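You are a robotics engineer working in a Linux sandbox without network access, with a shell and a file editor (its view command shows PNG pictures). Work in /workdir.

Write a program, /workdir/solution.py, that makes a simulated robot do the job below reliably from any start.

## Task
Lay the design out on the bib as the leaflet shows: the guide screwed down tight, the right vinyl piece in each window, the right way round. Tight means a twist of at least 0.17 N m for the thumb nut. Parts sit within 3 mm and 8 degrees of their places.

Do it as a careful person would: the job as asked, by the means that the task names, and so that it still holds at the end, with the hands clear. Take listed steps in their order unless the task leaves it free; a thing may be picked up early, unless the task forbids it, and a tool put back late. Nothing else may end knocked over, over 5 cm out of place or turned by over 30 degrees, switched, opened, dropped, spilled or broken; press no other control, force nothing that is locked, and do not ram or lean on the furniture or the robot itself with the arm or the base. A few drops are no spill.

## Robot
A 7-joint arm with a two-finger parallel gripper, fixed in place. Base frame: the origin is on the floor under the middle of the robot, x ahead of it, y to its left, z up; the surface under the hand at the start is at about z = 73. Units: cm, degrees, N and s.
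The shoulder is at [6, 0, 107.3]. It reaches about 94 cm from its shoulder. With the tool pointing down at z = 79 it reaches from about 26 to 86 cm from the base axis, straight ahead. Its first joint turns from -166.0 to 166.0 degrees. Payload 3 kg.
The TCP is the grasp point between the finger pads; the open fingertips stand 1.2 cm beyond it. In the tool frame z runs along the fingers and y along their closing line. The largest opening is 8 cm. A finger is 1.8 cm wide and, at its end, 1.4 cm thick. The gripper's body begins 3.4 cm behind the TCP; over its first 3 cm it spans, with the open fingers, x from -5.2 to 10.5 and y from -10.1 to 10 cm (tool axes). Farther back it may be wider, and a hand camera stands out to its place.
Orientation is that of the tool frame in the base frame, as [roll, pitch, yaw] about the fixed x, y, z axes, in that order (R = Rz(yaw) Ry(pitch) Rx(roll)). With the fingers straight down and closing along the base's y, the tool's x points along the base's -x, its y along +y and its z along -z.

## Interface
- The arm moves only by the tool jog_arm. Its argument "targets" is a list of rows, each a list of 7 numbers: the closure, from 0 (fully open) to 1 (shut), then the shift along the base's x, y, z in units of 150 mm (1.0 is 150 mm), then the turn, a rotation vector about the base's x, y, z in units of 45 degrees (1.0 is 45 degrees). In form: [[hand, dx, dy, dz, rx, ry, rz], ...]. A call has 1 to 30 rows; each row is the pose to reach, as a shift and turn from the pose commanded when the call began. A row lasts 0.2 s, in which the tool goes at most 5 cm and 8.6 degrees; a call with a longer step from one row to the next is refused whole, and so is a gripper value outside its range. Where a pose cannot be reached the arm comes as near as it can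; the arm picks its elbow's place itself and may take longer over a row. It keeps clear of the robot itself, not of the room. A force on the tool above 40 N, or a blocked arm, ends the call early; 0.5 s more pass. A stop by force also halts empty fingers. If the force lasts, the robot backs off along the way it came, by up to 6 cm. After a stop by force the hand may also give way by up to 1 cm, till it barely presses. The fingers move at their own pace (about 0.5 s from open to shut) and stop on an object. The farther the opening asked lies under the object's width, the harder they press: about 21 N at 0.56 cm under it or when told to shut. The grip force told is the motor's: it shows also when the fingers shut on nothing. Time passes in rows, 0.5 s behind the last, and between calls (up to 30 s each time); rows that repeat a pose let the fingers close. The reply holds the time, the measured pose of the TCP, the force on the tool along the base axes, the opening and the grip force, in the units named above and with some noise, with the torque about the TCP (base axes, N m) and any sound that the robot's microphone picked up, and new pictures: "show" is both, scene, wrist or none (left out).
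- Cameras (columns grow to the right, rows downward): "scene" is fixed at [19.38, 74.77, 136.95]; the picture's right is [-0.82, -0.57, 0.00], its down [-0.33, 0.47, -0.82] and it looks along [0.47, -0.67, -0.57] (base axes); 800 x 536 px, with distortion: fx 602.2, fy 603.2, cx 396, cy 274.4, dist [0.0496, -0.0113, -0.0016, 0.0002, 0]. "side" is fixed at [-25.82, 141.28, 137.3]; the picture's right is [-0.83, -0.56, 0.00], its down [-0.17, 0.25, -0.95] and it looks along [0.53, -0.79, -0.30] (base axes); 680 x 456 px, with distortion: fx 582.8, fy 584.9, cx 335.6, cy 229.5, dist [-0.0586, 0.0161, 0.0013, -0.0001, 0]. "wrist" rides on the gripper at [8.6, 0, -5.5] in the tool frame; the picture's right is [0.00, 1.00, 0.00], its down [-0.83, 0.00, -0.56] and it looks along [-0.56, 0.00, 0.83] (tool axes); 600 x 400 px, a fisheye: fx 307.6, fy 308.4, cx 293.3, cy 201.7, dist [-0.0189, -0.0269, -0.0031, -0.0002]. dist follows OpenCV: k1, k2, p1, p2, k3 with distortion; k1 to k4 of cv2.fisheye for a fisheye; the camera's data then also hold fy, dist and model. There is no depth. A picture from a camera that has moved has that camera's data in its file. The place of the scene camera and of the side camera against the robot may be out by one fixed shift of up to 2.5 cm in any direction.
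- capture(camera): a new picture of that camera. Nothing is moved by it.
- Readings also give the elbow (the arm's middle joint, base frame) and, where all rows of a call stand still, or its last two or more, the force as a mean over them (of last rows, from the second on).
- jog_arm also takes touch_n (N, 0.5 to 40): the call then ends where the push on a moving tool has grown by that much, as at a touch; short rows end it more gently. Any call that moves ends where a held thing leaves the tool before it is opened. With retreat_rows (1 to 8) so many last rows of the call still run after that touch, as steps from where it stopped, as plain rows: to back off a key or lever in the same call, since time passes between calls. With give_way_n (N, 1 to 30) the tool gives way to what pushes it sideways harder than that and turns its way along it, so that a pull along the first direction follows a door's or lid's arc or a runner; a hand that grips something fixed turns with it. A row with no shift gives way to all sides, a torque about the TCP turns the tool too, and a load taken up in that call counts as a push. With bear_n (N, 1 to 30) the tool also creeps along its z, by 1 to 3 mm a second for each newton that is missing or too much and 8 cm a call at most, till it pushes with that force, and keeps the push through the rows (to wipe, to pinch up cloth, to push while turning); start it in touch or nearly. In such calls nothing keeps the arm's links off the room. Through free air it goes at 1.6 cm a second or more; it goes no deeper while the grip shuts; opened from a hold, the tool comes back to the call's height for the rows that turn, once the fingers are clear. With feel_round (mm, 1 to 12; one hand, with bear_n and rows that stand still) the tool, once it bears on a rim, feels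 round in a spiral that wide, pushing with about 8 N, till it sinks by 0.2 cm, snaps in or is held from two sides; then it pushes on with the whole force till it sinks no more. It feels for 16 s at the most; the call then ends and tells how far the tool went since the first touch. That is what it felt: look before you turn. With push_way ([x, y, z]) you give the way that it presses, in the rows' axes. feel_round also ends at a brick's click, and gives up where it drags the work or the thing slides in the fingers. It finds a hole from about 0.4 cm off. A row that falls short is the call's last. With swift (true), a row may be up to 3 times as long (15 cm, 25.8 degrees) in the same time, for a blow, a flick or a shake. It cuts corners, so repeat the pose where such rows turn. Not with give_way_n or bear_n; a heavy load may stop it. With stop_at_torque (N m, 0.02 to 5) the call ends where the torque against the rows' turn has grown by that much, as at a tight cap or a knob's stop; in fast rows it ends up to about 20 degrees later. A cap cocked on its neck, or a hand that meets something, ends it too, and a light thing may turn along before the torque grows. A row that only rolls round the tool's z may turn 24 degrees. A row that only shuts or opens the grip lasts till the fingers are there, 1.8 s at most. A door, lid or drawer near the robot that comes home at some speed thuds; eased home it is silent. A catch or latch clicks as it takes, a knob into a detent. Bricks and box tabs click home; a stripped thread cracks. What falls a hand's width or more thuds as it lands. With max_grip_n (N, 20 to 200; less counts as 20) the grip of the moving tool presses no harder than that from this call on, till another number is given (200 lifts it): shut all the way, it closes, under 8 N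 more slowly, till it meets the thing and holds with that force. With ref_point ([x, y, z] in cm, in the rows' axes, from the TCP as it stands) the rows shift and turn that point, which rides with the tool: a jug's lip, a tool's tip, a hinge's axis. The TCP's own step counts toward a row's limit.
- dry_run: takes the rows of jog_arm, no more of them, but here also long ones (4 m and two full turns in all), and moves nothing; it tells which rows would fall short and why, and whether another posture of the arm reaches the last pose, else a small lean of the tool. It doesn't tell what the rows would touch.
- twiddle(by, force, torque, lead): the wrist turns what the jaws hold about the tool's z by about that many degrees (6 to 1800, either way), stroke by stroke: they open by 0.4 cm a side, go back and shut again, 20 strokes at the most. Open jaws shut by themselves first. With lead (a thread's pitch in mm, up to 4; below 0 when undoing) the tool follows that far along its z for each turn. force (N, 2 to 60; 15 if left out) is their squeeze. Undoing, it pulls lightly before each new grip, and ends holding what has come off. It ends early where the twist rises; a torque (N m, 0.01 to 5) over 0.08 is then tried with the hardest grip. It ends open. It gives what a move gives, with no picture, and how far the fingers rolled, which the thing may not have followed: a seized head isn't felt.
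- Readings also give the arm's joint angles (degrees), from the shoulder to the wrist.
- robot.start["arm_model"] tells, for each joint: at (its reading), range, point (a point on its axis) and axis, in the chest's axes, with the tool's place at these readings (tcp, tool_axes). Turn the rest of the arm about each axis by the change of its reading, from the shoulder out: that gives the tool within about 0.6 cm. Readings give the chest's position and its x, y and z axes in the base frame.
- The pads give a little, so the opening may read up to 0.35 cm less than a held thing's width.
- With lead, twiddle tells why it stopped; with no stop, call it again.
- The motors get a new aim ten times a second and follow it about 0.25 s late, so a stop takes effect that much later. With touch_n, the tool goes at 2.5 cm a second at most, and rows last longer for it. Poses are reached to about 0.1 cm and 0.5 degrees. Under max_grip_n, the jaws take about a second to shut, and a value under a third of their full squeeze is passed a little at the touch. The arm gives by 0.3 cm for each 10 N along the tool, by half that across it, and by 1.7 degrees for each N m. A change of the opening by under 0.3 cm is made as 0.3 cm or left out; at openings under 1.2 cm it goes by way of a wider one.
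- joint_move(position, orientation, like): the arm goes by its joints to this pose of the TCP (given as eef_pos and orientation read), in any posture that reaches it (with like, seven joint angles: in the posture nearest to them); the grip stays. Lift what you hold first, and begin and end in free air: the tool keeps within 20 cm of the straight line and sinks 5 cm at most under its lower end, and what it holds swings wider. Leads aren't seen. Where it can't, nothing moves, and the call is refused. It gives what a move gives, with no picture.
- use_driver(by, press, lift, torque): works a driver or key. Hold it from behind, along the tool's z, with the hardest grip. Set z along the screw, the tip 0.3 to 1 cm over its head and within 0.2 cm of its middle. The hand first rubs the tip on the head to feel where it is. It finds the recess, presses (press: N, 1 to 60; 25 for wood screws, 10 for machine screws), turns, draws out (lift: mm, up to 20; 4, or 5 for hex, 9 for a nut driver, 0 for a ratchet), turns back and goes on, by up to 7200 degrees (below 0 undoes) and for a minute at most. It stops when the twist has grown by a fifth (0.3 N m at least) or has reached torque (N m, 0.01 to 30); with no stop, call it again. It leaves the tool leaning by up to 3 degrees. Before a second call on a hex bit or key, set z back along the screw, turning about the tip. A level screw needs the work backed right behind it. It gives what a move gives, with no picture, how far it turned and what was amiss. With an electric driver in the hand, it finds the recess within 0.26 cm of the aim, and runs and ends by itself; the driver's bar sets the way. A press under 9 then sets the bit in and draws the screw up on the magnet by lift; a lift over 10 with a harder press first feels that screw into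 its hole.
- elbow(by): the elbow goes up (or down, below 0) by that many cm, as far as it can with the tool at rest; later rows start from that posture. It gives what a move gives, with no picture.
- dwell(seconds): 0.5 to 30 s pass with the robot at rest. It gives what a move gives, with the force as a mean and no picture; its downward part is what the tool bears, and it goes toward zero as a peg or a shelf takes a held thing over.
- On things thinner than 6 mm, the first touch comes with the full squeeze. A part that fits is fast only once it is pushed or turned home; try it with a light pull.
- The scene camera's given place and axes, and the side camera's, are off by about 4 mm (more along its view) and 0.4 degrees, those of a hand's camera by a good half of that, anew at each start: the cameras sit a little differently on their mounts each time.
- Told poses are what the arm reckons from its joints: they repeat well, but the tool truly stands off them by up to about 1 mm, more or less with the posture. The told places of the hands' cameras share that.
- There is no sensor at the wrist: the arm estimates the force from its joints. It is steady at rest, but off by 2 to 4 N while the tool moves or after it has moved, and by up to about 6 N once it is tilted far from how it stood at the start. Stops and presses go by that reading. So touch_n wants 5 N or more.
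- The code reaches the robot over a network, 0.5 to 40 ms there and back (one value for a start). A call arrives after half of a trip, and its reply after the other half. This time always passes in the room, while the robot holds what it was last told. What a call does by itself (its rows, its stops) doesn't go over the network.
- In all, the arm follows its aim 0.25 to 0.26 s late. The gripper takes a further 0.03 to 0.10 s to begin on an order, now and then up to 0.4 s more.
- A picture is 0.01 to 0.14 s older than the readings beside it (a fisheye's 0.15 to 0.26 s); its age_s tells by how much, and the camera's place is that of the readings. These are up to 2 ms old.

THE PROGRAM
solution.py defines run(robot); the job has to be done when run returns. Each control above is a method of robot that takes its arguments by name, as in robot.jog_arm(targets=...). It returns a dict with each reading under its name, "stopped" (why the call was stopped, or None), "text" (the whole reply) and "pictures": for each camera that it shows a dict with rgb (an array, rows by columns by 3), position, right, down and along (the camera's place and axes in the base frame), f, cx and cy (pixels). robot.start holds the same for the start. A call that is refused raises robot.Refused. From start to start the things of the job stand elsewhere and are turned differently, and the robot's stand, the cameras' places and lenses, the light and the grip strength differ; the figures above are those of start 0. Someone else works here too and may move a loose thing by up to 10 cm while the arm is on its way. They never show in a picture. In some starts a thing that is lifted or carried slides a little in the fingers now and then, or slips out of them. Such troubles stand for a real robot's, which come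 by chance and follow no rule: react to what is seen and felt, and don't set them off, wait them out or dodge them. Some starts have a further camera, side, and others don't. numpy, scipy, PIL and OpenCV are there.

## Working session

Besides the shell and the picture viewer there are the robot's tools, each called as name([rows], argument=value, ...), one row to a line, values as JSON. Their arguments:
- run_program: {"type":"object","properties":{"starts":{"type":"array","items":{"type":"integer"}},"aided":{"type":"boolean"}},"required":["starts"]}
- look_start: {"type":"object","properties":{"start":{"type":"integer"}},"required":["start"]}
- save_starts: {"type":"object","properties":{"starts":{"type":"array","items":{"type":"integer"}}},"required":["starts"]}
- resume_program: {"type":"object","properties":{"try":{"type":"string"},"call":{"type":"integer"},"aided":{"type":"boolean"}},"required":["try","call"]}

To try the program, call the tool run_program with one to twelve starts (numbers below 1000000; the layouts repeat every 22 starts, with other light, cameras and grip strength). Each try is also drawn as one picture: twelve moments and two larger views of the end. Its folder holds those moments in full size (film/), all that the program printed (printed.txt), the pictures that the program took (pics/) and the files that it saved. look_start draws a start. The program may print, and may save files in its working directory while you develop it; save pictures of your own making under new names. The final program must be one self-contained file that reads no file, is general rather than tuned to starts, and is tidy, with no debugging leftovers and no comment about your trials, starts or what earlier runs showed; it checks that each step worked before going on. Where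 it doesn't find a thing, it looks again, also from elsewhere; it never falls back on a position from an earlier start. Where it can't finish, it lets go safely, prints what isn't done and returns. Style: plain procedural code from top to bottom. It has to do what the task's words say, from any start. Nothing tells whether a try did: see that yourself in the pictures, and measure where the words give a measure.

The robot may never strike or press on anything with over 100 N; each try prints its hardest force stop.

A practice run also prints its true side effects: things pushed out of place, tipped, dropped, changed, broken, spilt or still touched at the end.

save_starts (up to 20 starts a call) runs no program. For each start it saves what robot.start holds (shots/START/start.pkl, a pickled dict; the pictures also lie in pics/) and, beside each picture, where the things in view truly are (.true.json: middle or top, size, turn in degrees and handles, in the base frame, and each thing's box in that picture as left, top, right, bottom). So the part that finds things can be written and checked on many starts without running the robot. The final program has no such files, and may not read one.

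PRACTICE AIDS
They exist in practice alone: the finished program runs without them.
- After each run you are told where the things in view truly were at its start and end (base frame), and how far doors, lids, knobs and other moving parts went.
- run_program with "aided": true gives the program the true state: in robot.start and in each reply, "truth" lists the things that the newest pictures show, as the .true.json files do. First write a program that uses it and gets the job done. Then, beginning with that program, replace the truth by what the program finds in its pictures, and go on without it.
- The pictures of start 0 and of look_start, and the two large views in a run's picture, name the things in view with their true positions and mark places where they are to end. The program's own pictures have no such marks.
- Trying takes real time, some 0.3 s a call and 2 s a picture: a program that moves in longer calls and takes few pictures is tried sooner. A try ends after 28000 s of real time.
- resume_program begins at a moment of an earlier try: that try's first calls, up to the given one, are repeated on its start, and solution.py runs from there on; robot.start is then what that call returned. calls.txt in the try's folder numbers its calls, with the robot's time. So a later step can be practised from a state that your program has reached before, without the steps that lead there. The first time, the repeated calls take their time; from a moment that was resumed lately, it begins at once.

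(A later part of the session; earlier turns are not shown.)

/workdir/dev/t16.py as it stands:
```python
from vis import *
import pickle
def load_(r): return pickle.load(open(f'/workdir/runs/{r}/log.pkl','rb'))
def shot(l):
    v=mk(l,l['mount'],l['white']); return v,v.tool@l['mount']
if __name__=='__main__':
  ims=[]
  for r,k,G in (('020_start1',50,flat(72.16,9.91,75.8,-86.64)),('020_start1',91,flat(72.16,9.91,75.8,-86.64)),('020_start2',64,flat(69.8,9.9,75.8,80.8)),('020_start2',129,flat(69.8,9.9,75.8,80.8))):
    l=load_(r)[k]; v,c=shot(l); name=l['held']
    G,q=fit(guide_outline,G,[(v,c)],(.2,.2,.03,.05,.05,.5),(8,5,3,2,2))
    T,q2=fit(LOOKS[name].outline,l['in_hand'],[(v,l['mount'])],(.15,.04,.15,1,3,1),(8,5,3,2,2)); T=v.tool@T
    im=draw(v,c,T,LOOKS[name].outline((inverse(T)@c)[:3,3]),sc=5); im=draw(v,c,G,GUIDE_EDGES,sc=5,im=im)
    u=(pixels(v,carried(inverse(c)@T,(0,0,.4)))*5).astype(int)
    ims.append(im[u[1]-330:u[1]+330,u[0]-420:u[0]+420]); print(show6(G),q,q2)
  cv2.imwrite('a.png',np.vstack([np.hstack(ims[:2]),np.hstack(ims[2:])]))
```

```bash
cd /workdir; cat src/p1_geometry.py src/p2_things.py src/p5_motion.py
```

```text
"""Lays the vinyl design out on the bib: guide on the studs, nuts tight, eight pieces in their windows.

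Units are cm and degrees. A pose is a 4 x 4 matrix in the base frame.
"""
from functools import partial
from itertools import combinations, product
from types import SimpleNamespace

import cv2
import numpy as np
from scipy.ndimage import gaussian_filter1d, map_coordinates
from scipy.optimize import least_squares
from scipy.spatial.transform import Rotation

# The robot, from its description.
DESK = 73.0
SHOULDER = np.array([6.0, 0.0, 107.3])
WRIST_BACK, WRIST_ASIDE, WRIST_REACH = 21.0, 8.8, 71.3
WIND_MIDDLE, WIND_PLAY = 45.0, 152.0
DOWN = np.diag([-1.0, 1.0, -1.0])
UP = np.array([0.0, 0.0, 1.0])
HULL = np.array([*product((-3.3, -1.1, 1.1, 3.3), np.linspace(-10.2, 10.2, 11), (-3.6, -9.0)), (-5.2, -2, -5), (-5.2, 2, -5)]
                + [(x, y, z) for x, z in ((6.0, -6.0), (8.2, -3.4), (10.6, -4.8), (10.6, -8.0)) for y in (-1.8, 1.8)])
FINGERTIPS = np.array([(0.0, -5.4, 1.2), (0.0, 0.0, 1.2), (0.0, 5.4, 1.2)])


class Trouble(Exception):
    """A step that did not work."""


# ---------------------------------------------------------------- poses

def pose(place, turn=np.eye(3)):
    matrix = np.eye(4)
    matrix[:3, :3], matrix[:3, 3] = turn, place
    return matrix


def rotation(vector):
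    return Rotation.from_rotvec(vector, degrees=True).as_matrix()


def turn_between(a, b):
    """Rotation vector, in base axes, that takes pose a to pose b."""
    return Rotation.from_matrix(b[:3, :3] @ a[:3, :3].T).as_rotvec(degrees=True)


def flat(x, y, z, yaw=0.0):
    return pose((x, y, z), rotation(UP * yaw))


def shifted(matrix, by):
    return pose(matrix[:3, 3] + by, matrix[:3, :3])


def carried(matrix, points):
    return np.asarray(points, float) @ matrix[:3, :3].T + matrix[:3, 3]


def inverse(matrix):
    return np.linalg.inv(matrix)


def heading(vector):
    return np.degrees(np.arctan2(vector[1], vector[0]))


def wrapped(angle):
    return (angle + 180.0) % 360.0 - 180.0


def sine(angle):
    return abs(np.sin(np.radians(angle)))


def slope(matrix):
    return np.degrees(np.arccos(min(1.0, abs(matrix[2, 2]))))


def levelled(matrix):
    return flat(*matrix[:3, 3], heading(matrix[:3, 0]))


def apart(a, b):
    return np.linalg.norm(a[:2, 3] - b[:2, 3])


def hand(yaw, pitch=0.0):
    """Fingers down, turned by yaw, then pitched about their closing line (above 0 lowers the camera)."""
    return rotation(UP * yaw) @ rotation((0.0, -pitch, 0.0)) @ DOWN


def outward(place):
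    way = (place - SHOULDER) * (1, 1, 0)
    return way / np.linalg.norm(way)


def lean_and_yaw(tool):
    """The tool's lean (a rotation vector) and its yaw, counted the way that the last joint is wound."""
    axis = np.cross(-UP, tool[:3, 2])
    lean = axis / max(np.linalg.norm(axis), 1e-9) * slope(tool)
    middle = heading(outward(tool[:3, 3])) + WIND_MIDDLE
    return lean, middle + wrapped(heading(-rotation(-lean) @ tool[:3, 0]) - middle)


def stretch(tool):
    """How far the wrist would be beyond its reach, and how far the last joint is from its middle."""
    along = tool[:3, 2]
    flange = tool[:3, 3] - WRIST_BACK * along - SHOULDER
    aside = flange - (flange @ along) * along
    wind = np.degrees(np.arctan2(np.cross(aside, tool[:3, 0]) @ along, -aside @ tool[:3, 0]))
    return np.hypot(np.linalg.norm(aside) - WRIST_ASIDE, flange @ along) - WRIST_REACH, abs(wrapped(wind - WIND_MIDDLE))


def within_reach(tool):
    """The pose, drawn toward the robot as far as is needed."""
    while stretch(tool)[0] > 0:
        tool = shifted(tool, -outward(tool[:3, 3]) * (stretch(tool)[0] + 0.05))
    return tool


def route(start, goal, step=4.5, turn=8.0):
    """Poses from start to goal that ease in and out and keep the last joint within its range."""
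    (lean0, yaw0), (lean1, yaw1) = lean_and_yaw(start), lean_and_yaw(goal)
    way = goal[:3, 3] - start[:3, 3]
    angle = np.hypot(np.linalg.norm(lean1 - lean0), yaw1 - yaw0)
    count = int(np.ceil(max(np.linalg.norm(way) / step, angle / turn, 1e-6)))
    speeds = np.r_[0.3, 0.7, np.ones(count - 2), 0.7, 0.3] if count > 2 else np.ones(count)
    return [within_reach(pose(start[:3, 3] + way * part,
                              rotation(lean0 + (lean1 - lean0) * part) @ hand(yaw0 + (yaw1 - yaw0) * part)))
            for part in np.cumsum(speeds[:-1]) / speeds.sum()] + [goal]


# ---------------------------------------------------------------- the things, each in its own frame

FINGER = [np.array([(x, y, z) for x in (-1.1, 1.1) for y, z in corners]) for corners in (
    ((-0.08, 1.3), (1.55, 1.3), (1.7, -0.7), (-0.08, -0.7)), ((0.6, -0.4), (1.8, -0.2), (2.9, -2), (2.9, -3.7), (0.6, -3.7)))]
GREY = np.ones(3) / 3
BLUE = np.array([-1.0, 0.0, 1.0])

# The guide's frame lies on its top face, with the knob toward +y.
WINDOWS = {'L': (-7.2, 1.9), 'U': (-3.6, 1.9), 'C': (0.0, 1.9), 'K': (3.6, 1.9), 'Y': (7.2, 1.9),
           'flower': (-3.6, -3.1), 'heart': (0.0, -4.3), 'diamond': (3.6, -3.1)}


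def box(x, y, half_x, half_y):
    return np.array([(x - half_x, y - half_y), (x + half_x, y - half_y), (x + half_x, y + half_y), (x - half_x, y + half_y)])


def edge_row(start, end, out, tint, gap):
    """Edge points from start to end: place, direction, the way out of the tinted side (0 for a dark line), tint."""
    start, end = np.array(start, float), np.array(end, float)
    length = np.linalg.norm(end - start)
    count = max(1, round(length / gap))
    return np.array([(start + (end - start) * (k + 0.7) / (count + 0.4), (end - start) / length, out, tint)
                     for k in range(count)])


def edge_loop(corners, z, tint, gap, is_line=False):
    """Edge points round a level polygon whose corners run anticlockwise."""
    corners = np.c_[corners, np.full(len(corners), z)]
    return np.concatenate([edge_row(a, b, np.cross(b - a, UP) / np.linalg.norm(b - a) * (not is_line), tint, gap)
                           for a, b in zip(corners, np.roll(corners, -1, 0))])


GUIDE_LINES = [box(x, y, 1.63, 2.03) for x, y in WINDOWS.values()] + [box(0, 0.1, 11.35, 7.45)]
GUIDE_EDGES = np.concatenate([edge_loop(line, 0, GREY, 0.6, is_line=True) for line in GUIDE_LINES])


def guide_outline(eye):
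    return GUIDE_EDGES


def arc(x, y, half_x, half_y, start=0, end=360, count=25):
    angles = np.radians(np.linspace(start, end, count))
    return np.c_[x + half_x * np.cos(angles), y + half_y * np.sin(angles)]


# A piece's frame lies under the middle of its film, with the upright tab toward +y.
GLYPH_TOP = 0.12
FILM = np.array([(-1.51, -1.91, 0.04), (1.51, 1.91, 0.1)])
TAB_FOOT = np.array([(-0.89, 1.29, 0.11), (0.89, 1.79, 0.13)])
TAB = np.array([(-0.88, 1.67, 0.12), (0.88, 1.79, 2.0)])
TAB_HUE = 205
# Per piece: hue, saturation, and strokes as (pen radius, points); a pen radius of 0 fills a polygon.
GLYPHS = {
    'L': (0, 0.7, [(0.28, [(-0.6, 0.87), (-0.6, -1.29), (0.77, -1.29)])]),
    'U': (25, 0.8, [(0.29, [(-0.8, 0.88), *arc(0, -0.48, 0.8, 0.81, 180, 360), (0.8, 0.88)])]),
    'C': (44, 0.7, [(0.29, arc(0.11, -0.2, 0.95, 1.08, 50, 310))]),
    'K': (135, 0.55, [(0.29, [(-0.69, 0.88), (-0.69, -1.28)]), (0.29, [(0.69, 0.88), (-0.69, -0.5)]),
                      (0.29, [(-0.21, 0.0), (0.78, -1.28)])]),
    'Y': (225, 0.6, [(0.29, [(-0.78, 0.88), (0, -0.3), (0.78, 0.88)]), (0.29, [(0, -0.3), (0, -1.28)])]),
    'flower': (271, 0.5, [(0.48, [petal, (0, -0.2)]) for petal in arc(0, -0.2, 0.84, 0.84, 45, 333, 5)]),
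    'heart': (336, 0.45, [(0, [(0, -1.32), *arc(0.58, 0.09, 0.6, 0.6, -47, 164), *arc(-0.58, 0.09, 0.6, 0.6, 16, 227)])]),
    'diamond': (180, 0.6, [(0, [(0, 1.22), (-1.08, -0.2), (0, -1.62), (1.08, -0.2)])]),
}


def hue_tint(hue):
    """Weights of red, green and blue that tell a patch of this hue from a lighter grey."""
    return np.cos(np.radians(hue - np.array([0, 120, 240]))) - GREY


def glyph_mask(name, grain):
    """The glyph on a square 6 cm wide (rows along y, columns along x)."""
    mask = np.zeros((round(6 / grain) + 1,) * 2, np.uint8)
    for radius, points in GLYPHS[name][2]:
        points = np.rint((np.array(points) + 3) / grain).astype(np.int32)
        if radius:
            cv2.polylines(mask, [points], False, 1, round(2 * radius / grain))
        else:
            cv2.fillPoly(mask, [points], 1)
    return mask


def glyph_edges(name, grain=0.005):
    mask, edges = glyph_mask(name, grain), []
    for contour in cv2.findContours(mask, cv2.RETR_LIST, cv2.CHAIN_APPROX_NONE)[0]:
        line = np.c_[contour[:, 0] * grain - 3, np.full(len(contour), GLYPH_TOP)]
        for back, point, ahead in zip(*(np.roll(line, k, 0)[::24] for k in (20, 0, -20))):
            way = (ahead - back) / (np.linalg.norm(ahead - back) + 1e-9)
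            if len(line) > 100 and np.linalg.norm(np.cross(point - back, way)) < 0.025:
                edges.append((point, way, np.cross(UP, way), hue_tint(GLYPHS[name][0])))
    return np.array(edges)


GLYPH_EDGES = {name: glyph_edges(name) for name in GLYPHS}


def silhouette(block, eye, tint, gap):
    """Edge points along the outline of a block (two opposite corners) as seen from eye."""
    axes, rows = np.eye(3), []
    for along, a, b in ((0, 1, 2), (1, 2, 0), (2, 0, 1)):
        for end_a, end_b in ((0, 0), (0, 1), (1, 0), (1, 1)):
            corner = block[0, along] * axes[along] + block[end_a, a] * axes[a] + block[end_b, b] * axes[b]
            faces = (2 * end_a - 1) * axes[a], (2 * end_b - 1) * axes[b]
            length = block[1, along] - block[0, along]
            if length > 0.3 and (faces[0] @ (eye - corner) > 0) != (faces[1] @ (eye - corner) > 0):
                rows.append(edge_row(corner, corner + length * axes[along], sum(faces), tint, gap))
    return np.concatenate(rows)


def behind(block, eye, points, margin):
    """Which points a block, grown by margin, hides from eye."""
    times = (block[:, None] + np.array([-margin, margin])[:, None, None] - eye) / (points - eye + 1e-9)
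    return times.min(0).max(1) < np.minimum(times.max(0).min(1), 1)


def beside_tab(edges, eye):
    return edges[~behind(TAB, eye, edges[:, 0], 0.06)]


def glyph_outline(name, eye):
    return beside_tab(GLYPH_EDGES[name], eye)


def tab_outline(eye):
    foot, tab = silhouette(TAB_FOOT, eye, hue_tint(TAB_HUE), 0.15), silhouette(TAB, eye, hue_tint(TAB_HUE), 0.2)
    return np.concatenate([beside_tab(foot, eye), tab[tab[:, 0, 2] > 0.7]])


def piece_outline(name, eye):
    return np.concatenate([glyph_outline(name, eye), tab_outline(eye), beside_tab(silhouette(FILM, eye, 1.5 * GREY, 0.3), eye)])


# A nut's frame lies in the middle of its underside.
NUT_RADIUS, NUT_HUB, NUT_HEIGHT, NUT_HOLE, NUT_HUE = 1.21, 0.37, 1.36, 0.36, 42
NUT_TRAVEL = 0.63


def nut_outline(eye):
    near, far = (arc(0, 0, NUT_RADIUS, NUT_RADIUS, way - 80, way + 80, 17) for way in (heading(eye), heading(-eye)))
    rims = [edge_loop(rim, z, tint, 9)[:-1]
            for rim, z, tint in ((near, NUT_HUB, -BLUE), (near, NUT_HEIGHT, GREY), (far, NUT_HEIGHT, -BLUE))]
    return np.concatenate(rims + [edge_loop(arc(0, 0, NUT_HOLE, NUT_HOLE, 0, 340, 18), NUT_HEIGHT, -GREY, 1)])


# The jig's frame lies in the middle of its underside, with the bib's point toward -y.
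PAD_TOP, BIB_TOP, STUD_TOP = 2.2, 2.34, 4.1
PAD = box(0, 0, 15.07, 10.14)
HALF_BIB = np.array([(1.95, -8.58), (3.6, -7.2), (5.05, -5.8), (7.5, -3.1), (10.0, 0.05), (12.25, 3.35), (13.75, 5.75),
                     (12.9, 8.8), (11.0, 8.8), (8.0, 8.12), (5.0, 7.58), (1.5, 7.18)])
BIB = np.concatenate([HALF_BIB, HALF_BIB[::-1] * (-1, 1)])
CORNER_TAPE = np.array([(13.64, 5.87), (14.66, 8.69), (13.53, 9.1), (12.51, 6.28)])
TAPES = [box(0, -8.8, 1.7, 0.6), CORNER_TAPE, CORNER_TAPE[::-1] * (-1, 1)]
BIB_EDGES = edge_loop(BIB, BIB_TOP - 0.05, GREY - BLUE, 0.8)
JIG_EDGES = np.concatenate([edge_loop(PAD, PAD_TOP, BLUE, 1.0), *(edge_loop(tape, BIB_TOP, BLUE, 0.4) for tape in TAPES),
                            BIB_EDGES[(BIB_EDGES[:, 0, 1] > -8.3) & (abs(BIB_EDGES[:, 0, 0]) < 12.7)]])


def jig_outline(eye):
    return JIG_EDGES


# The leaflet's frame lies on its foot line, with x up its leaning face and z out of it.
LEAFLET_WIDTH, LEAFLET_TURN = 42.0, rotation((0, -62.5, 0))


KNOB, KNOB_TOP, GUIDE_THICKNESS = np.array([0.0, 6.8, 0.0]), 2.72, 0.4
HOLES = [(-10.2, -5.8), (10.2, -5.8)]
SEAT = pose((0.0, 1.3, BIB_TOP + GUIDE_THICKNESS))


# ---------------------------------------------------------------- moving the arm

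def note(job, reading):
    job.reading = reading
    job.tool = pose(reading['eef_pos'], Rotation.from_euler('xyz', reading['orientation'], degrees=True).as_matrix())


def is_at(job, goal, leeway):
    """Whether the tool is within leeway (cm, and six times as many degrees) of goal."""
    return np.linalg.norm((goal - job.tool)[:3, 3]) < leeway and np.linalg.norm(turn_between(job.tool, goal)) < 6 * leeway


def follow(job, poses, **options):
    """Runs through the poses and comes to rest; gives the reason if the robot stopped short."""
    goal = poses[-1]
    rows = [[job.closure, *(step[:3, 3] - job.aim[:3, 3]) / 15, *turn_between(job.aim, step) / 45]
            for step in poses + [goal] * 4]
    note(job, job.robot.jog_arm(targets=np.array(rows).tolist(), **options))
    stopped = job.reading['stopped']
    job.aim = goal if is_at(job, goal, 0.2) and not stopped else job.tool
    if job.held and 'left the tool' in (stopped or ''):
        raise lost(job)
    return stopped


def lost(job):
    """Notes where the held thing was when it got away; gives the mishap."""
    name, job.held = job.held, None
    job.last_seen[name] = [(job.tool @ job.in_hand)[:3, 3] * (1, 1, 0) + (DESK + 1) * UP] + job.last_seen[name][-1:]
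    return Trouble(f'the {name} is not in the fingers')


def move(job, *stops):
    """Goes through free air by way of these poses."""
    for goal in stops:
        for _ in range(3):
            if not np.allclose(job.aim, goal) and follow(job, route(job.aim, goal, 3.0 if job.held else 4.5)[:26]):
                raise Trouble(f'the arm stopped on its way ({job.reading["stopped"]})')
        if not is_at(job, goal, 3):
            raise Trouble('the arm does not get there')


def creep(job, goal, **options):
    """A short, exact move, in steps just long enough for the arm to follow each."""
    way, turn = goal[:3, 3] - job.aim[:3, 3], turn_between(job.aim, goal)
    count = int(np.clip(max(np.linalg.norm(way) / 0.14, np.linalg.norm(turn) / 4), 1, 26))
    stopped = follow(job, [pose(job.aim[:3, 3] + way * part, rotation(turn * part) @ job.aim[:3, :3])
                           for part in np.arange(1, count + 1) / count], **options)
    job.aim = job.tool
    return stopped


def jaws(job, opening):
    job.closure = 1 - opening / 8
    follow(job, [job.aim])


def room(job, points):
    """How far points stay off the leaflet, and above the trays' contents, the jig and the guide's knob."""
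    gaps = [points[:, 2] - DESK - 2.6]
    if job.leaflet is not None:
        gaps.append(leaflet_gap(job, points))
    for frame, middle, half, top in ((job.jig, 0, (16, 11), 4.5), (job.guide, KNOB, (2, 2), KNOB_TOP)):
        if frame is not None:
            local = carried(inverse(frame), points) - middle
            gaps.append(np.maximum((abs(local[:, :2]) - half).max(1), local[:, 2] - top))
    return np.min(gaps)


def leaflet_gap(job, points):
    local = carried(inverse(job.leaflet), points)
    return np.maximum(local[:, 2], abs(local[:, 1]) - LEAFLET_WIDTH / 2)


def load(job):
    """The hand and what it holds, as points in the tool's frame."""
    return np.concatenate([HULL, carried(job.in_hand, LOOKS[job.held].body) if job.held else FINGERTIPS])


def strain(job, tool):
    """How awkward a pose is for the arm; infinite where it is out of reach or the hand's body would touch something."""
    beyond, wind = stretch(tool)
    if beyond > 0 or wind > WIND_PLAY or room(job, carried(tool, HULL)) < 0.5:
        return np.inf
    return (4 * max(0, 3 - leaflet_gap(job, carried(tool, HULL)).min()) + 4 * max(0, beyond + 1)
            + max(0, wind + 12 - WIND_PLAY) + wind / 100)


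def drawn_back(job, tool):
    """The pose, drawn toward the robot till it is within reach and clear of the leaflet."""
    while job.leaflet is not None and leaflet_gap(job, carried(tool, load(job))).min() < 2:
        tool = shifted(tool, (-0.5, 0, 0))
    return within_reach(tool)


def travel(job, goal):
    """Goes up, across and down to goal, by the lowest and straightest way that is clear."""
    points = load(job)
    for rise, back in sorted(product(np.arange(0, 16, 0.5), (0, 4, 8, 14)), key=lambda way: way[0] + way[1] / 4):
        height = max(job.aim[2, 3], goal[2, 3]) + rise
        start, end = (within_reach(shifted(tool, UP * (height - tool[2, 3]))) for tool in (job.aim, goal))
        stops = [start, shifted(start, (-back, 0, 0)), shifted(end, (-back, 0, 0)), end]
        if all(room(job, carried(tool, points)) > 0.8 for a, b in zip(stops, stops[1:]) for tool in [a] + route(a, b, 1.5, 6)):
            move(job, *stops)
            if abs(job.reading['joint angles'][2]) > 20 and job.held:
                note(job, job.robot.elbow(by=5))
            return move(job, goal)
    raise Trouble('no way there is clear')


def straighten(job):
    """Once the elbow has wandered aside, brings the arm upright again, high over the desk."""
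    if abs(job.reading['joint angles'][2]) > 25:
        way = outward(job.aim[:3, 3])
        travel(job, pose(SHOULDER * (1, 1, 0) + 56 * way + (DESK + 21) * UP, hand(heading(way) + WIND_MIDDLE)))
        note(job, job.robot.joint_move(position=job.reading['eef_pos'], orientation=job.reading['orientation'],
                                       like=[heading(way), 15, 0, 120, 0, 45, -WIND_MIDDLE]))
        job.aim = job.tool


# ---------------------------------------------------------------- looking

def snap(job):
    """A new picture from the hand, with the camera's pose."""
    view = make_view(job.robot.capture(camera='wrist')['pictures']['wrist'], job.tool, job.reading['grip_width'],
                     job.mount, job.white)
    return view, job.tool @ job.mount


def look_at(job, place, distance, wind=0.0, pitch=-10.0):
    """A picture of a place from that distance; wind turns the camera round it, from the robot's side."""
    turn = hand(heading(outward(place)) + wind, pitch)
    ahead = job.mount[:3, 3] + distance * rotation((0, -26, 0)) @ UP
    straighten(job)
    travel(job, drawn_back(job, pose(place - turn @ ahead, turn)))
    return snap(job)


def survey(job):
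    """Pictures of the whole desk from above, each time from other places."""
    aside, wind = ((0, 0), (12, 20), (-12, -20))[job.surveys % 3]
    job.surveys += 1
    job.views = []
    jaws(job, 8)
    for x, pitch, ys in ((42, -15, (-33, -5, 23, 50)), (62, -10, (50, 23, -5, -33))):
        for y in ys:
            straighten(job)
            travel(job, within_reach(pose((x, y + aside, DESK + 27), hand(wind, pitch))))
            job.views.append(snap(job)[0])


def over_jig(job, thing):
    return job.jig is not None and bool((abs(carried(inverse(job.jig), thing[:3, 3])[:2]) < PAD.max(0)).all())


def candidates(job, name, view, middle, radius):
    """Matches for a thing that lies on the desk, in a tray or on the jig."""
    camera, rest = view.tool @ job.mount, DESK + LOOKS[name].rest
    if name == 'jig':
        return matches(name, view, camera, rest, middle, radius)
    return [(score, thing) for on_jig, z in ((False, rest + 0.3), (True, rest + BIB_TOP + 0.15))
            for score, thing in matches(name, view, camera, z, middle, radius)
            if over_jig(job, thing) == on_jig and all(apart(thing, done) > 1.2 for done in job.finished)]


def measure(name, guess, shots, doubt=0.4):
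    """A lying thing's pose, fitted to pictures; None if they do not show it near the guess."""
    look = LOOKS[name]
    spans = [span for span in (12, 8, 5, 3) if span < 2 + 15 * doubt] + [2, 2]
    thing, share = fit(look.outline, guess, shots, (doubt, doubt, doubt, 2, 2, 8 * doubt), spans)
    return thing if share > 0.6 else None


def recognise(job, name, shot, place, radius):
    """The thing's pose, if a close picture shows it within radius of a place."""
    for _, guess in sorted(candidates(job, name, shot[0], place, radius), key=lambda match: -match[0]):
        thing = measure(name, guess, [shot], 0.7)
        if thing is not None and (name not in GLYPHS or resembles(name, thing, shot)):
            return thing
    return None


def find(job, name):
    """Finds a thing: where it was last, then where the survey shows its like, then by new surveys."""
    for attempt in range(job.attempt, job.attempt + 4):
        found = [match for view in job.views
                 for match in candidates(job, name, view, (view.tool @ job.mount)[:3, 3] + (12, 0, 0), 22)]
        places = [thing[:3, 3] for _, thing in sorted(found, key=lambda match: -match[0])]
        places = [place for place in places if all(np.linalg.norm(place - old) > 2.5 for old in job.emptied)]
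        places, visited = job.last_seen.get(name, []) + places, []
        for place in places:
            if len(visited) < 5 and all(np.linalg.norm(place - old) > 4 for old in visited):
                visited.append(place)
                jaws(job, 8)
                shot = look_at(job, place, LOOKS[name].distance, *((0, -10), (60, -5), (-60, -5), (150, -10))[attempt % 4])
                thing = recognise(job, name, shot, place, 13)
                if thing is not None:
                    job.last_seen[name] = [thing[:3, 3]]
                    return thing, shot
        if attempt > job.attempt:
            job.emptied = []
            survey(job)
    raise Trouble(f'the {name} is nowhere to be seen')


def clutter(shot, place, offsets):
    """How much detail a picture shows at these offsets from a place; bare ground gives about 0."""
    view, camera = shot
    places = pixels(view, carried(inverse(camera), place + np.c_[offsets, np.zeros(len(offsets))]))
    grey = cv2.GaussianBlur(np.log(view.rgb + 10), (0, 0), 1.5)
    detail = np.hypot(*np.gradient(grey, axis=(0, 1))).max(2)
    return np.where(in_sight(view, places), map_coordinates(detail, places.T[::-1], order=1), 0.02).mean()
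```

```bash
cd /workdir; tail -60 solution.py; cat dev/debug.py; cat dev/t32.py; ls runs | tail -30
```

```text
import numpy as np
def run(robot):
    def nut():
        c=robot.capture(camera='scene')
        return [(t['name'][:5],t['centre'][:2],t['yaw']) for t in c['truth'] if 'pressing' in t['name'] or ('nut' in t['name'] and t['centre'][2]>76)]
    print(nut())
    for step,n in ((6,7),(6,7),(6,7),(15,4),(15,4),(22,3),(22,3),(2,25)):
        robot.jog_arm(targets=[[1,0,0,0,0,0,0]]*4,max_grip_n=30)
        r=robot.jog_arm(targets=[[1,0,0,0,0,0,-step*j/45] for j in range(1,n+1)])
        robot.jog_arm(targets=[[.55,0,0,0,0,0,0]]*3)
        print(step,n,r['finger_force'],r['moment'][2],r['ft_force'],r['stopped'],r['orientation'][2],nut()[1:],[l for l in r['text'].split('\n') if 'sound' in l or 'crack' in l])
        robot.jog_arm(targets=[[.55,0,0,0,0,0,step*j/45] for j in range(1,n+1)])


# ================================================================ development only
import pickle as _pickle, traceback as _traceback, sys as _sys
_LOG = []
_run, _snap, _fit, _persist, _follow, _plan, _twiddle, _lies, _creep, _res = run, snap, fit, persist, follow, plan_grasp, twiddle, lies_in_window, creep, resembles
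_JOB = [None]
_STD = ('clock', 'eef_pos', 'orientation', 'ft_force', 'mean force', 'moment', 'grip_width', 'finger_force', 'joint', 'elbow', 'chest')
np.set_printoptions(suppress=True, linewidth=200, precision=2)
_trace = open('trace.txt', 'w')
def _say(*a):
    _trace.write(' '.join(str(x) for x in a) + '\n'); _trace.flush()
def _six(T): return np.r_[T[:3, 3], Rotation.from_matrix(T[:3, :3]).as_euler('xyz', degrees=True)]
def _stack(): return '>'.join(f.name for f in _traceback.extract_stack()[:-2] if f.name in globals() and f.name not in ('run', 'persist', 'snap', 'fit'))
class _Spy:
    def __init__(s, r): s.r = r; s.start = r.start; s.Refused = r.Refused; s.n = 0
    def __getattr__(s, k):
        def call(**a):
            s.n += 1
            if k in ('elbow', 'joint_move'): _say('  POSTURE', k, _JOB[0].reading['joint angles'])
            s.last = getattr(s.r, k)(**a)
            if k == 'twiddle': _say('  TW', [s.last[x] for x in ('fingers rolled', 'stopped', 'eef_pos', 'joint angles', 'grip_width')])
            return s.last
        return call
def snap(job):
    shot = _snap(job); r = job.robot.last
    _LOG.append(dict(tag=_stack(), pic=r['pictures']['wrist'], read={k: v for k, v in job.reading.items() if k not in ('pictures', 'arm_model')},
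                     truth=r.get('truth'), mount=job.mount, white=job.white, held=job.held, in_hand=job.in_hand))
    _say('#%d call %d' % (len(_LOG) - 1, job.robot.n), _stack(), _six(job.tool), 'w', job.reading['grip_width'], 'q3', job.reading['joint angles'][2])
    return shot
def fit(outline, guess, shots, spread, spans):
    T, q = _fit(outline, guess, shots, spread, spans)
    _say('     fit', getattr(outline, '__name__', 'piece')[:5], _sys._getframe(1).f_code.co_name, len(shots), 'q %.2f' % q, _six(T), 'd', T[:3, 3] - guess[:3, 3], turn_between(guess, T))
    return T, q
def persist(job, step, *a):
    _JOB[0] = job
    _say('==', step.__name__, a, 'call', job.robot.n, 'clock', job.reading['clock'])
    return _persist(job, step, *a)
def follow(job, poses, **o):
    r = _follow(job, poses, **o)
    if poses:
        e = job.tool[:3, 3] - poses[-1][:3, 3]
        if r or np.linalg.norm(e) > .15: _say('  !! call', job.robot.n, _stack(), r and r[:60], e, job.reading.get('mean force'), 'w', job.reading['grip_width'], np.round(stretch(poses[-1]), 1))
    t = [l for l in job.reading['text'].split('\n') if not l.startswith(_STD + ('stopped',))]
    if t: _say('  TEXT', t)
    return r
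def plan_grasp(job, name, *a):
    r = _plan(job, name, *a); _say('  PLAN', name, r); return r
def twiddle(job, *a):
    r = _twiddle(job, *a); _say('  TW after', a[1:], r, job.reading['joint angles']); return r
def lies_in_window(job, name, shots):
    r = _lies(job, name, shots); _say('  LIES', name, r); return r
def resembles(name, *a):
    r = _res(name, *a); _say('  RESEMBLES', name, r); return r
def creep(job, goal, **o):
    r = _creep(job, goal, **o)
    if _sys._getframe(1).f_code.co_name == 'put' or o: _say('  creep', 'DOWN' if o else '', 'STOP' if r else '', job.tool[:3, 3] - goal[:3, 3], turn_between(goal, job.tool), job.reading.get('mean force'))
    return r
_print = print
def print(*a):
    _print(*a); _say('PRINT', *a)
def run(robot):
    try:
        _run(_Spy(robot))
    finally:
        _say('END clock', _JOB[0].reading['clock'], 'mount', _six(_JOB[0].mount))
        _pickle.dump(_LOG, open('log.pkl', 'wb'))
from t16 import *
for r in sorted(glob.glob('/workdir/runs/03[234]_*')):
    r=r.split('/')[-1]; L=load_(r)
    f=[l['read']['finger_force'] for l in L if l['held']=='nut']; w=[l['read']['grip_width'] for l in L if l['held']=='nut']
    ys=[]
    for l in L:
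        if 'find_stud' in l['tag'] and l['truth']:
            ys.append([t['yaw'] for t in l['truth'] if 'nut' in t['name'] and t['centre'][2]>76])
    print(r[-3:],round(np.mean(f),1),round(np.mean(w),2),ys[1::2])
032_start15
032_start9
033_start110
033_start111
033_start114
033_start115
033_start116
033_start117
033_start118
033_start122
033_start123
033_start128
034_start122
034_start134
034_start139
034_start140
034_start143
034_start146
034_start148
034_start149
034_start150
034_start151
034_start152
034_start153
035_start140
036_start139
037_start140
038_start139
039_start140
040_start139
```

```bash
cd /workdir; cat src/p3_camera.py src/p4_finders.py
```

```text
# ---------------------------------------------------------------- the hand camera

def pixels(view, points):
    """Where points, given in the camera's frame, lie in the picture."""
    x, y, z = np.moveaxis(points, -1, 0)
    off_axis = np.hypot(x, y) + 1e-9
    angle = np.minimum(np.arctan2(off_axis, z), 1.3)
    scale = angle * np.polyval([*view.dist[::-1], 1.0], angle ** 2) / off_axis
    return np.stack([x * scale, y * scale], -1) * view.focal + view.centre


def make_view(picture, tool, opening, mount, white):
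    """A picture with even colours, the tool's pose, and a mask of what the hand leaves in sight."""
    view = SimpleNamespace(rgb=picture['rgb'].astype(np.float32) / white, tool=tool, dist=list(picture['dist'])[:4],
                           focal=np.array([picture['f'], picture['fy']]),
                           centre=np.array([picture['cx'], picture['cy']]))
    sight = np.zeros(view.rgb.shape[:2], np.uint8)
    cv2.circle(sight, tuple(view.centre.astype(int)), int(0.99 * view.focal[0]), 1, -1)
    sight[:2] = sight[-2:] = sight[:, :2] = sight[:, -2:] = 0
    view.sight = sight
    for side in (-1, 1):
        for part in FINGER:
            hide(view, carried(inverse(mount), (part + (0, opening / 2, 0)) * (1, side, 1)))
    for y in range(-12, 12, 2):
        hide(view, carried(inverse(mount), [(x, y + w, -3.5) for x in (-9, 2.3) for w in (0, 2)]))
    return view


def hide(view, points):
    cv2.fillConvexPoly(view.sight, cv2.convexHull(np.rint(pixels(view, points)).astype(np.int32)), 0)


def in_sight(view, places):
    return map_coordinates(view.sight, [places[..., 1], places[..., 0]], order=0) > 0


def from_above(view, camera, corner, size, grain):
    """The level patch with this corner as seen from above (rows along y, columns along x), and its mask."""
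    xs, ys = np.meshgrid(*(np.arange(round(length / grain)) * grain for length in size))
    points = carried(inverse(camera), np.stack([xs, ys, 0 * xs], -1) + corner)
    places = pixels(view, points).astype(np.float32)
    return (cv2.remap(view.rgb, places, None, cv2.INTER_LINEAR),
            cv2.remap(view.sight, places, None, cv2.INTER_NEAREST))


# ---------------------------------------------------------------- fitting outlines to pictures

def find_edges(view, placed, edges, span):
    """Looks across each edge point, up to span pixels; gives the places found, their normals and weights."""
    points, ways, outs, tints = edges.transpose(1, 0, 2)
    at, ahead, beside = (pixels(view, carried(placed, points + 0.02 * step)) for step in (0, ways, outs))
    along = (ahead - at) / (np.linalg.norm(ahead - at, axis=1, keepdims=True) + 1e-9)
    across = along[:, ::-1] * (1, -1)
    across *= np.where(((beside - at) * across).sum(1, keepdims=True) < 0, -1, 1)
    steps = np.arange(-span - 4, span + 4.1, 0.5)
    grid = at[:, None] + steps[:, None] * across[:, None]
    strip = sum(cv2.remap(view.rgb, (grid + k * along[:, None]).astype(np.float32), None, cv2.INTER_LINEAR,
                          borderMode=cv2.BORDER_REPLICATE) for k in (-1.2, 0, 1.2))
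    strip = strip / (strip.mean((1, 2), keepdims=True) + 30)
    rise, bend = gaussian_filter1d(strip, 2.0, 1, order=1), gaussian_filter1d(strip.mean(2), 2.4, 1, order=2)
    border = np.maximum(-6 * (rise * tints[:, None]).sum(2), 2.5 * abs(rise.mean(2)))
    response = np.where(outs.any(1)[:, None], border, 12 * bend)[:, 7:-7]
    steps, before, peaks, after = steps[8:-8], response[:, :-2], response[:, 1:-1], response[:, 2:]
    peaks = peaks * (peaks >= np.maximum(before, after))
    best = np.argmax(peaks * (1 - 0.4 * (steps / span) ** 2), 1)
    before, peak, after = (part[np.arange(len(edges)), best] for part in (before, peaks, after))
    between = np.clip((before - after) / (before - 2 * peak + after - 1e-9), -1, 1)
    found = at + across * (steps[best] + 0.25 * between)[:, None]
    seen = in_sight(view, at - 2 * across) & in_sight(view, at + 2 * across) & in_sight(view, found)
    return found, across, seen * np.clip((peak - 0.02) / 0.1, 0, 1), seen


def nudged(matrix, change):
    return pose(matrix[:3, 3] + change[:3], rotation(change[3:]) @ matrix[:3, :3])


def fit(outline, guess, shots, spread, spans):
    """Refines a thing's pose on shots (view, camera pose); spread is the doubt in the guess along and about x, y, z.

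    Gives the pose and the share of the outline in sight that lies on an edge.
    """
    change, spread = np.zeros(6), np.array(spread, float)
    for span in spans:
        found = []
        for view, camera in shots:
            placed = inverse(camera) @ nudged(guess, change)
            edges = outline(inverse(placed)[:3, 3])
            found.append((view, inverse(camera), edges[:, 0], *find_edges(view, placed, edges, span)))
        weights, seen = (np.concatenate([part[k] for part in found]) for k in (5, 6))

        def misses(trial):
            return np.concatenate([((pixels(view, carried(back @ nudged(guess, trial), points)) - places) * across).sum(1)
                                   for view, back, points, places, across, _, _ in found])
        miss = misses(change)
        slopes = np.stack([(misses(change + 1e-3 * unit) - miss) / 1e-3 for unit in np.eye(6)], 1)
        step = np.zeros(6)
        for scale in max(0.5, span / 5) * np.array([3, 2, 1, 1, 1]):
            trust = weights / (1 + ((miss + slopes @ step) / scale) ** 2) / scale ** 2
            normal = slopes.T * trust @ slopes + np.diag(spread ** -2)
            step = -np.linalg.solve(normal, slopes.T * trust @ miss + change / spread ** 2)
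        change = change + step
    hits = np.minimum(2 * weights, 1) * (abs(miss + slopes @ step) < 1.0)
    return nudged(guess, change), hits.sum() / max(seen.sum(), 0.15 * len(seen))



# ---------------------------------------------------------------- finding things in a picture

def painted(polygons, half, grain):
    """A square mask round the origin with the polygons filled."""
    mask = np.zeros((2 * round(half / grain) + 1,) * 2, np.uint8)
    for polygon in polygons:
        cv2.fillPoly(mask, [np.rint((polygon / grain + len(mask) // 2) * 16).astype(np.int32)], 1, shift=4)
    return mask > 0


def contrast(inside, outside):
    """Weights that give a picture's mean over one mask less its mean over the other."""
    return inside / inside.sum() - outside / outside.sum()


def blueness(rgb, middle, width):
    return np.tanh((rgb @ BLUE / (rgb.sum(2) + 10) - middle) / width) / 2


def likeness(rgb, hue, saturation):
    hsv = cv2.cvtColor(rgb, cv2.COLOR_RGB2HSV)
    return np.exp(-(wrapped(hsv[..., 0] - hue) / 14) ** 2) * np.clip(2 * hsv[..., 1] / saturation - 0.5, 0, 1)


def guide_look(grain=0.3):
    windows = painted([box(x, y, 1.45, 1.85) for x, y in WINDOWS.values()], 15.5, grain)
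    plate, ground = (painted([box(0, 0.1, 11.55 + more, 7.65 + more)], 15.5, grain) for more in (0, 1))
    return SimpleNamespace(outline=guide_outline, top=0.0, grain=grain, turn=4,
                           rest=GUIDE_THICKNESS, distance=22, grip=KNOB, width=2.5,
                           body=np.array([*product(np.linspace(-11.7, 11.7, 9), np.linspace(-7.7, 7.9, 6), [-GUIDE_THICKNESS])]),
                           layers=lambda rgb: [blueness(rgb, -0.06, 0.05)],
                           pattern=[(contrast(windows, plate & ~windows) + contrast(ground & ~plate, plate & ~windows)) / 2])


def jig_look(grain=0.3):
    pad, bib, tapes, base = (painted(polygons, 20, grain) for polygons in ([PAD], [BIB], TAPES, [box(0, 0, 15.6, 10.6)]))
    return SimpleNamespace(outline=jig_outline, top=PAD_TOP, grain=grain, turn=4, rest=0.0, distance=24,
                           layers=lambda rgb: [blueness(rgb, 0.01, 0.04)],
                           pattern=[0.7 * contrast(pad & ~bib, bib & ~tapes) + 0.3 * contrast(tapes, base & ~pad)])


def nut_look(grain=0.12):
    hole, top, side, ground = (painted([arc(0, 0, radius, radius)], 2.8, grain) for radius in (0.4, 1.1, 1.7, 2.6))
    return SimpleNamespace(outline=nut_outline, top=NUT_HEIGHT, grain=grain, turn=360,
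                           rest=0.0, distance=18, grip=0.4 * UP, width=2 * NUT_RADIUS,
                           body=np.array([*product((-1.2, 1.2), (-1.2, 1.2), (0, NUT_HEIGHT))]),
                           layers=lambda rgb: [likeness(rgb, NUT_HUE, 1.2)],
                           pattern=[contrast(top & ~hole, ground & ~side)])


def piece_look(name, grain=0.12):
    size = 2 * round(3 / grain) + 1
    glyph = cv2.resize(glyph_mask(name, 0.01).astype(np.float32), (size, size), interpolation=cv2.INTER_AREA)
    film, foot, far_end = (painted([box(0, y, *half)], 3, grain) for y, half in
                           ((-0.4, (1.9, 1.9)), (1.54, (0.85, 0.22)), (-2.0, (1.5, 0.4))))
    return SimpleNamespace(outline=partial(piece_outline, name), top=GLYPH_TOP, grain=grain, turn=10,
                           rest=0.0, distance=18, grip=np.array([0, TAB[:, 1].mean(), 0.85]), width=0.0,
                           body=np.array([*product((-1.55, 1.55), (-1.95, 1.95), [0]), *product(*TAB.T)]),
                           layers=lambda rgb: [likeness(rgb, *GLYPHS[name][:2]), likeness(rgb, TAB_HUE, 0.6)],
                           pattern=[0.75 * contrast(glyph, film * (1 - glyph)), 0.25 * contrast(foot, far_end)])


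LOOKS = {'guide': guide_look(), 'jig': jig_look(), 'nut': nut_look(), **{name: piece_look(name) for name in GLYPHS}}


def matches(name, view, camera, z, middle, radius):
    """Places round middle, at height z, where a picture looks like the thing, as (score, pose), the best first."""
    look = LOOKS[name]
    size = len(look.pattern[0])
    half = round(radius / look.grain) * look.grain
    corner = np.r_[middle[:2] - half, z]
    border = size // 2 * look.grain
    rgb, sight = from_above(view, camera, corner + (-border, -border, look.top), (2 * (half + border),) * 2, look.grain)
    layers = [(layer * sight).astype(np.float32) for layer in look.layers(rgb)]
    scores = []
    for yaw in range(0, 360, look.turn):
        turn = cv2.getRotationMatrix2D((size // 2, size // 2), -yaw, 1)
        scores.append(sum(cv2.matchTemplate(layer, cv2.warpAffine(part.astype(np.float32), turn, (size, size)), cv2.TM_CCORR)
                          for layer, part in zip(layers, look.pattern)))
    yaws, best = np.argmax(scores, 0) * look.turn, np.max(scores, 0)
    found = []
    while best.max() > 0.3 and len(found) < 3:
        row, column = np.unravel_index(best.argmax(), best.shape)
        found.append((best.max(), flat(*corner + np.array([column, row, 0]) * look.grain, yaws[row, column])))
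        cv2.circle(best, (int(column), int(row)), size // 2, 0, -1)
    return found


def resembles(name, thing, shot, grain=0.05):
    """Whether the picture has this piece's glyph and tab, each in its colour, where the pose puts them."""
    view, camera = shot[0], inverse(thing) @ shot[1]
    glyph, corner = glyph_mask(name, grain), np.array([-3, -3, GLYPH_TOP])
    rgb, sight = from_above(view, camera, corner, (len(glyph) * grain,) * 2, grain)
    film, foot = (painted([box(0, y, *half)], 3, grain) & (sight > 0) for y, half in ((-0.3, (1.45, 1.5)), (1.52, (0.7, 0.15))))
    rows, columns = np.nonzero(film)
    film[rows, columns] = ~behind(TAB, camera[:3, 3], np.c_[columns, rows, 0 * rows] * grain + corner, 0.06)
    if film.sum() < 1000 or not foot.any() or likeness(rgb, TAB_HUE, 0.6)[foot].mean() < 0.4:
        return False
    colour = likeness(rgb, *GLYPHS[name][:2])[film]
    return colour.std() > 0.1 and glyph[film].any() and np.corrcoef(colour, glyph[film])[0, 1] > 0.74


def find_leaflet(shots, grain=0.3):
    """The leaflet's pose, from the leaning plane on which the pictures' print agrees best."""
    def mean(image):
        return cv2.blur(image, (11, 11))
    ys = [camera[1, 3] for _, camera in shots]
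    corner, size = np.array([2, min(ys) - 15, 0]), (16, max(ys) - min(ys) + 30)
    trials = []
    for x in np.arange(68, 100, 0.2):
        plane, details, sights = pose((x, 0, DESK), LEAFLET_TURN), [], []
        for view, camera in shots:
            rgb, sight = from_above(view, inverse(plane) @ camera, corner, size, grain)
            sights.append(cv2.erode(sight, np.ones((7, 3))))
            details.append(gaussian_filter1d(cv2.blur(np.log(rgb.mean(2) + 10), (3, 1)), 1.2, 0, order=1) * sights[-1])
        agree = [mean(a * b) > 0.35 * (mean(a * a) + mean(b * b)) + 0.0003 for a, b in combinations(details, 2)]
        busy = (np.abs(details) > 0.02).sum((0, 2)) / (np.sum(sights, (0, 2)) + 20)
        trials.append((np.any(agree, 0).sum() * grain ** 2, x, busy))
    area, x, busy = max(trials, key=lambda trial: trial[0])
    y = corner[1] + grain * np.argmax(np.convolve(busy, np.ones(round((LEAFLET_WIDTH + 1) / grain)), 'same'))
    return pose((x, y, DESK), LEAFLET_TURN) if area > 45 else None
```

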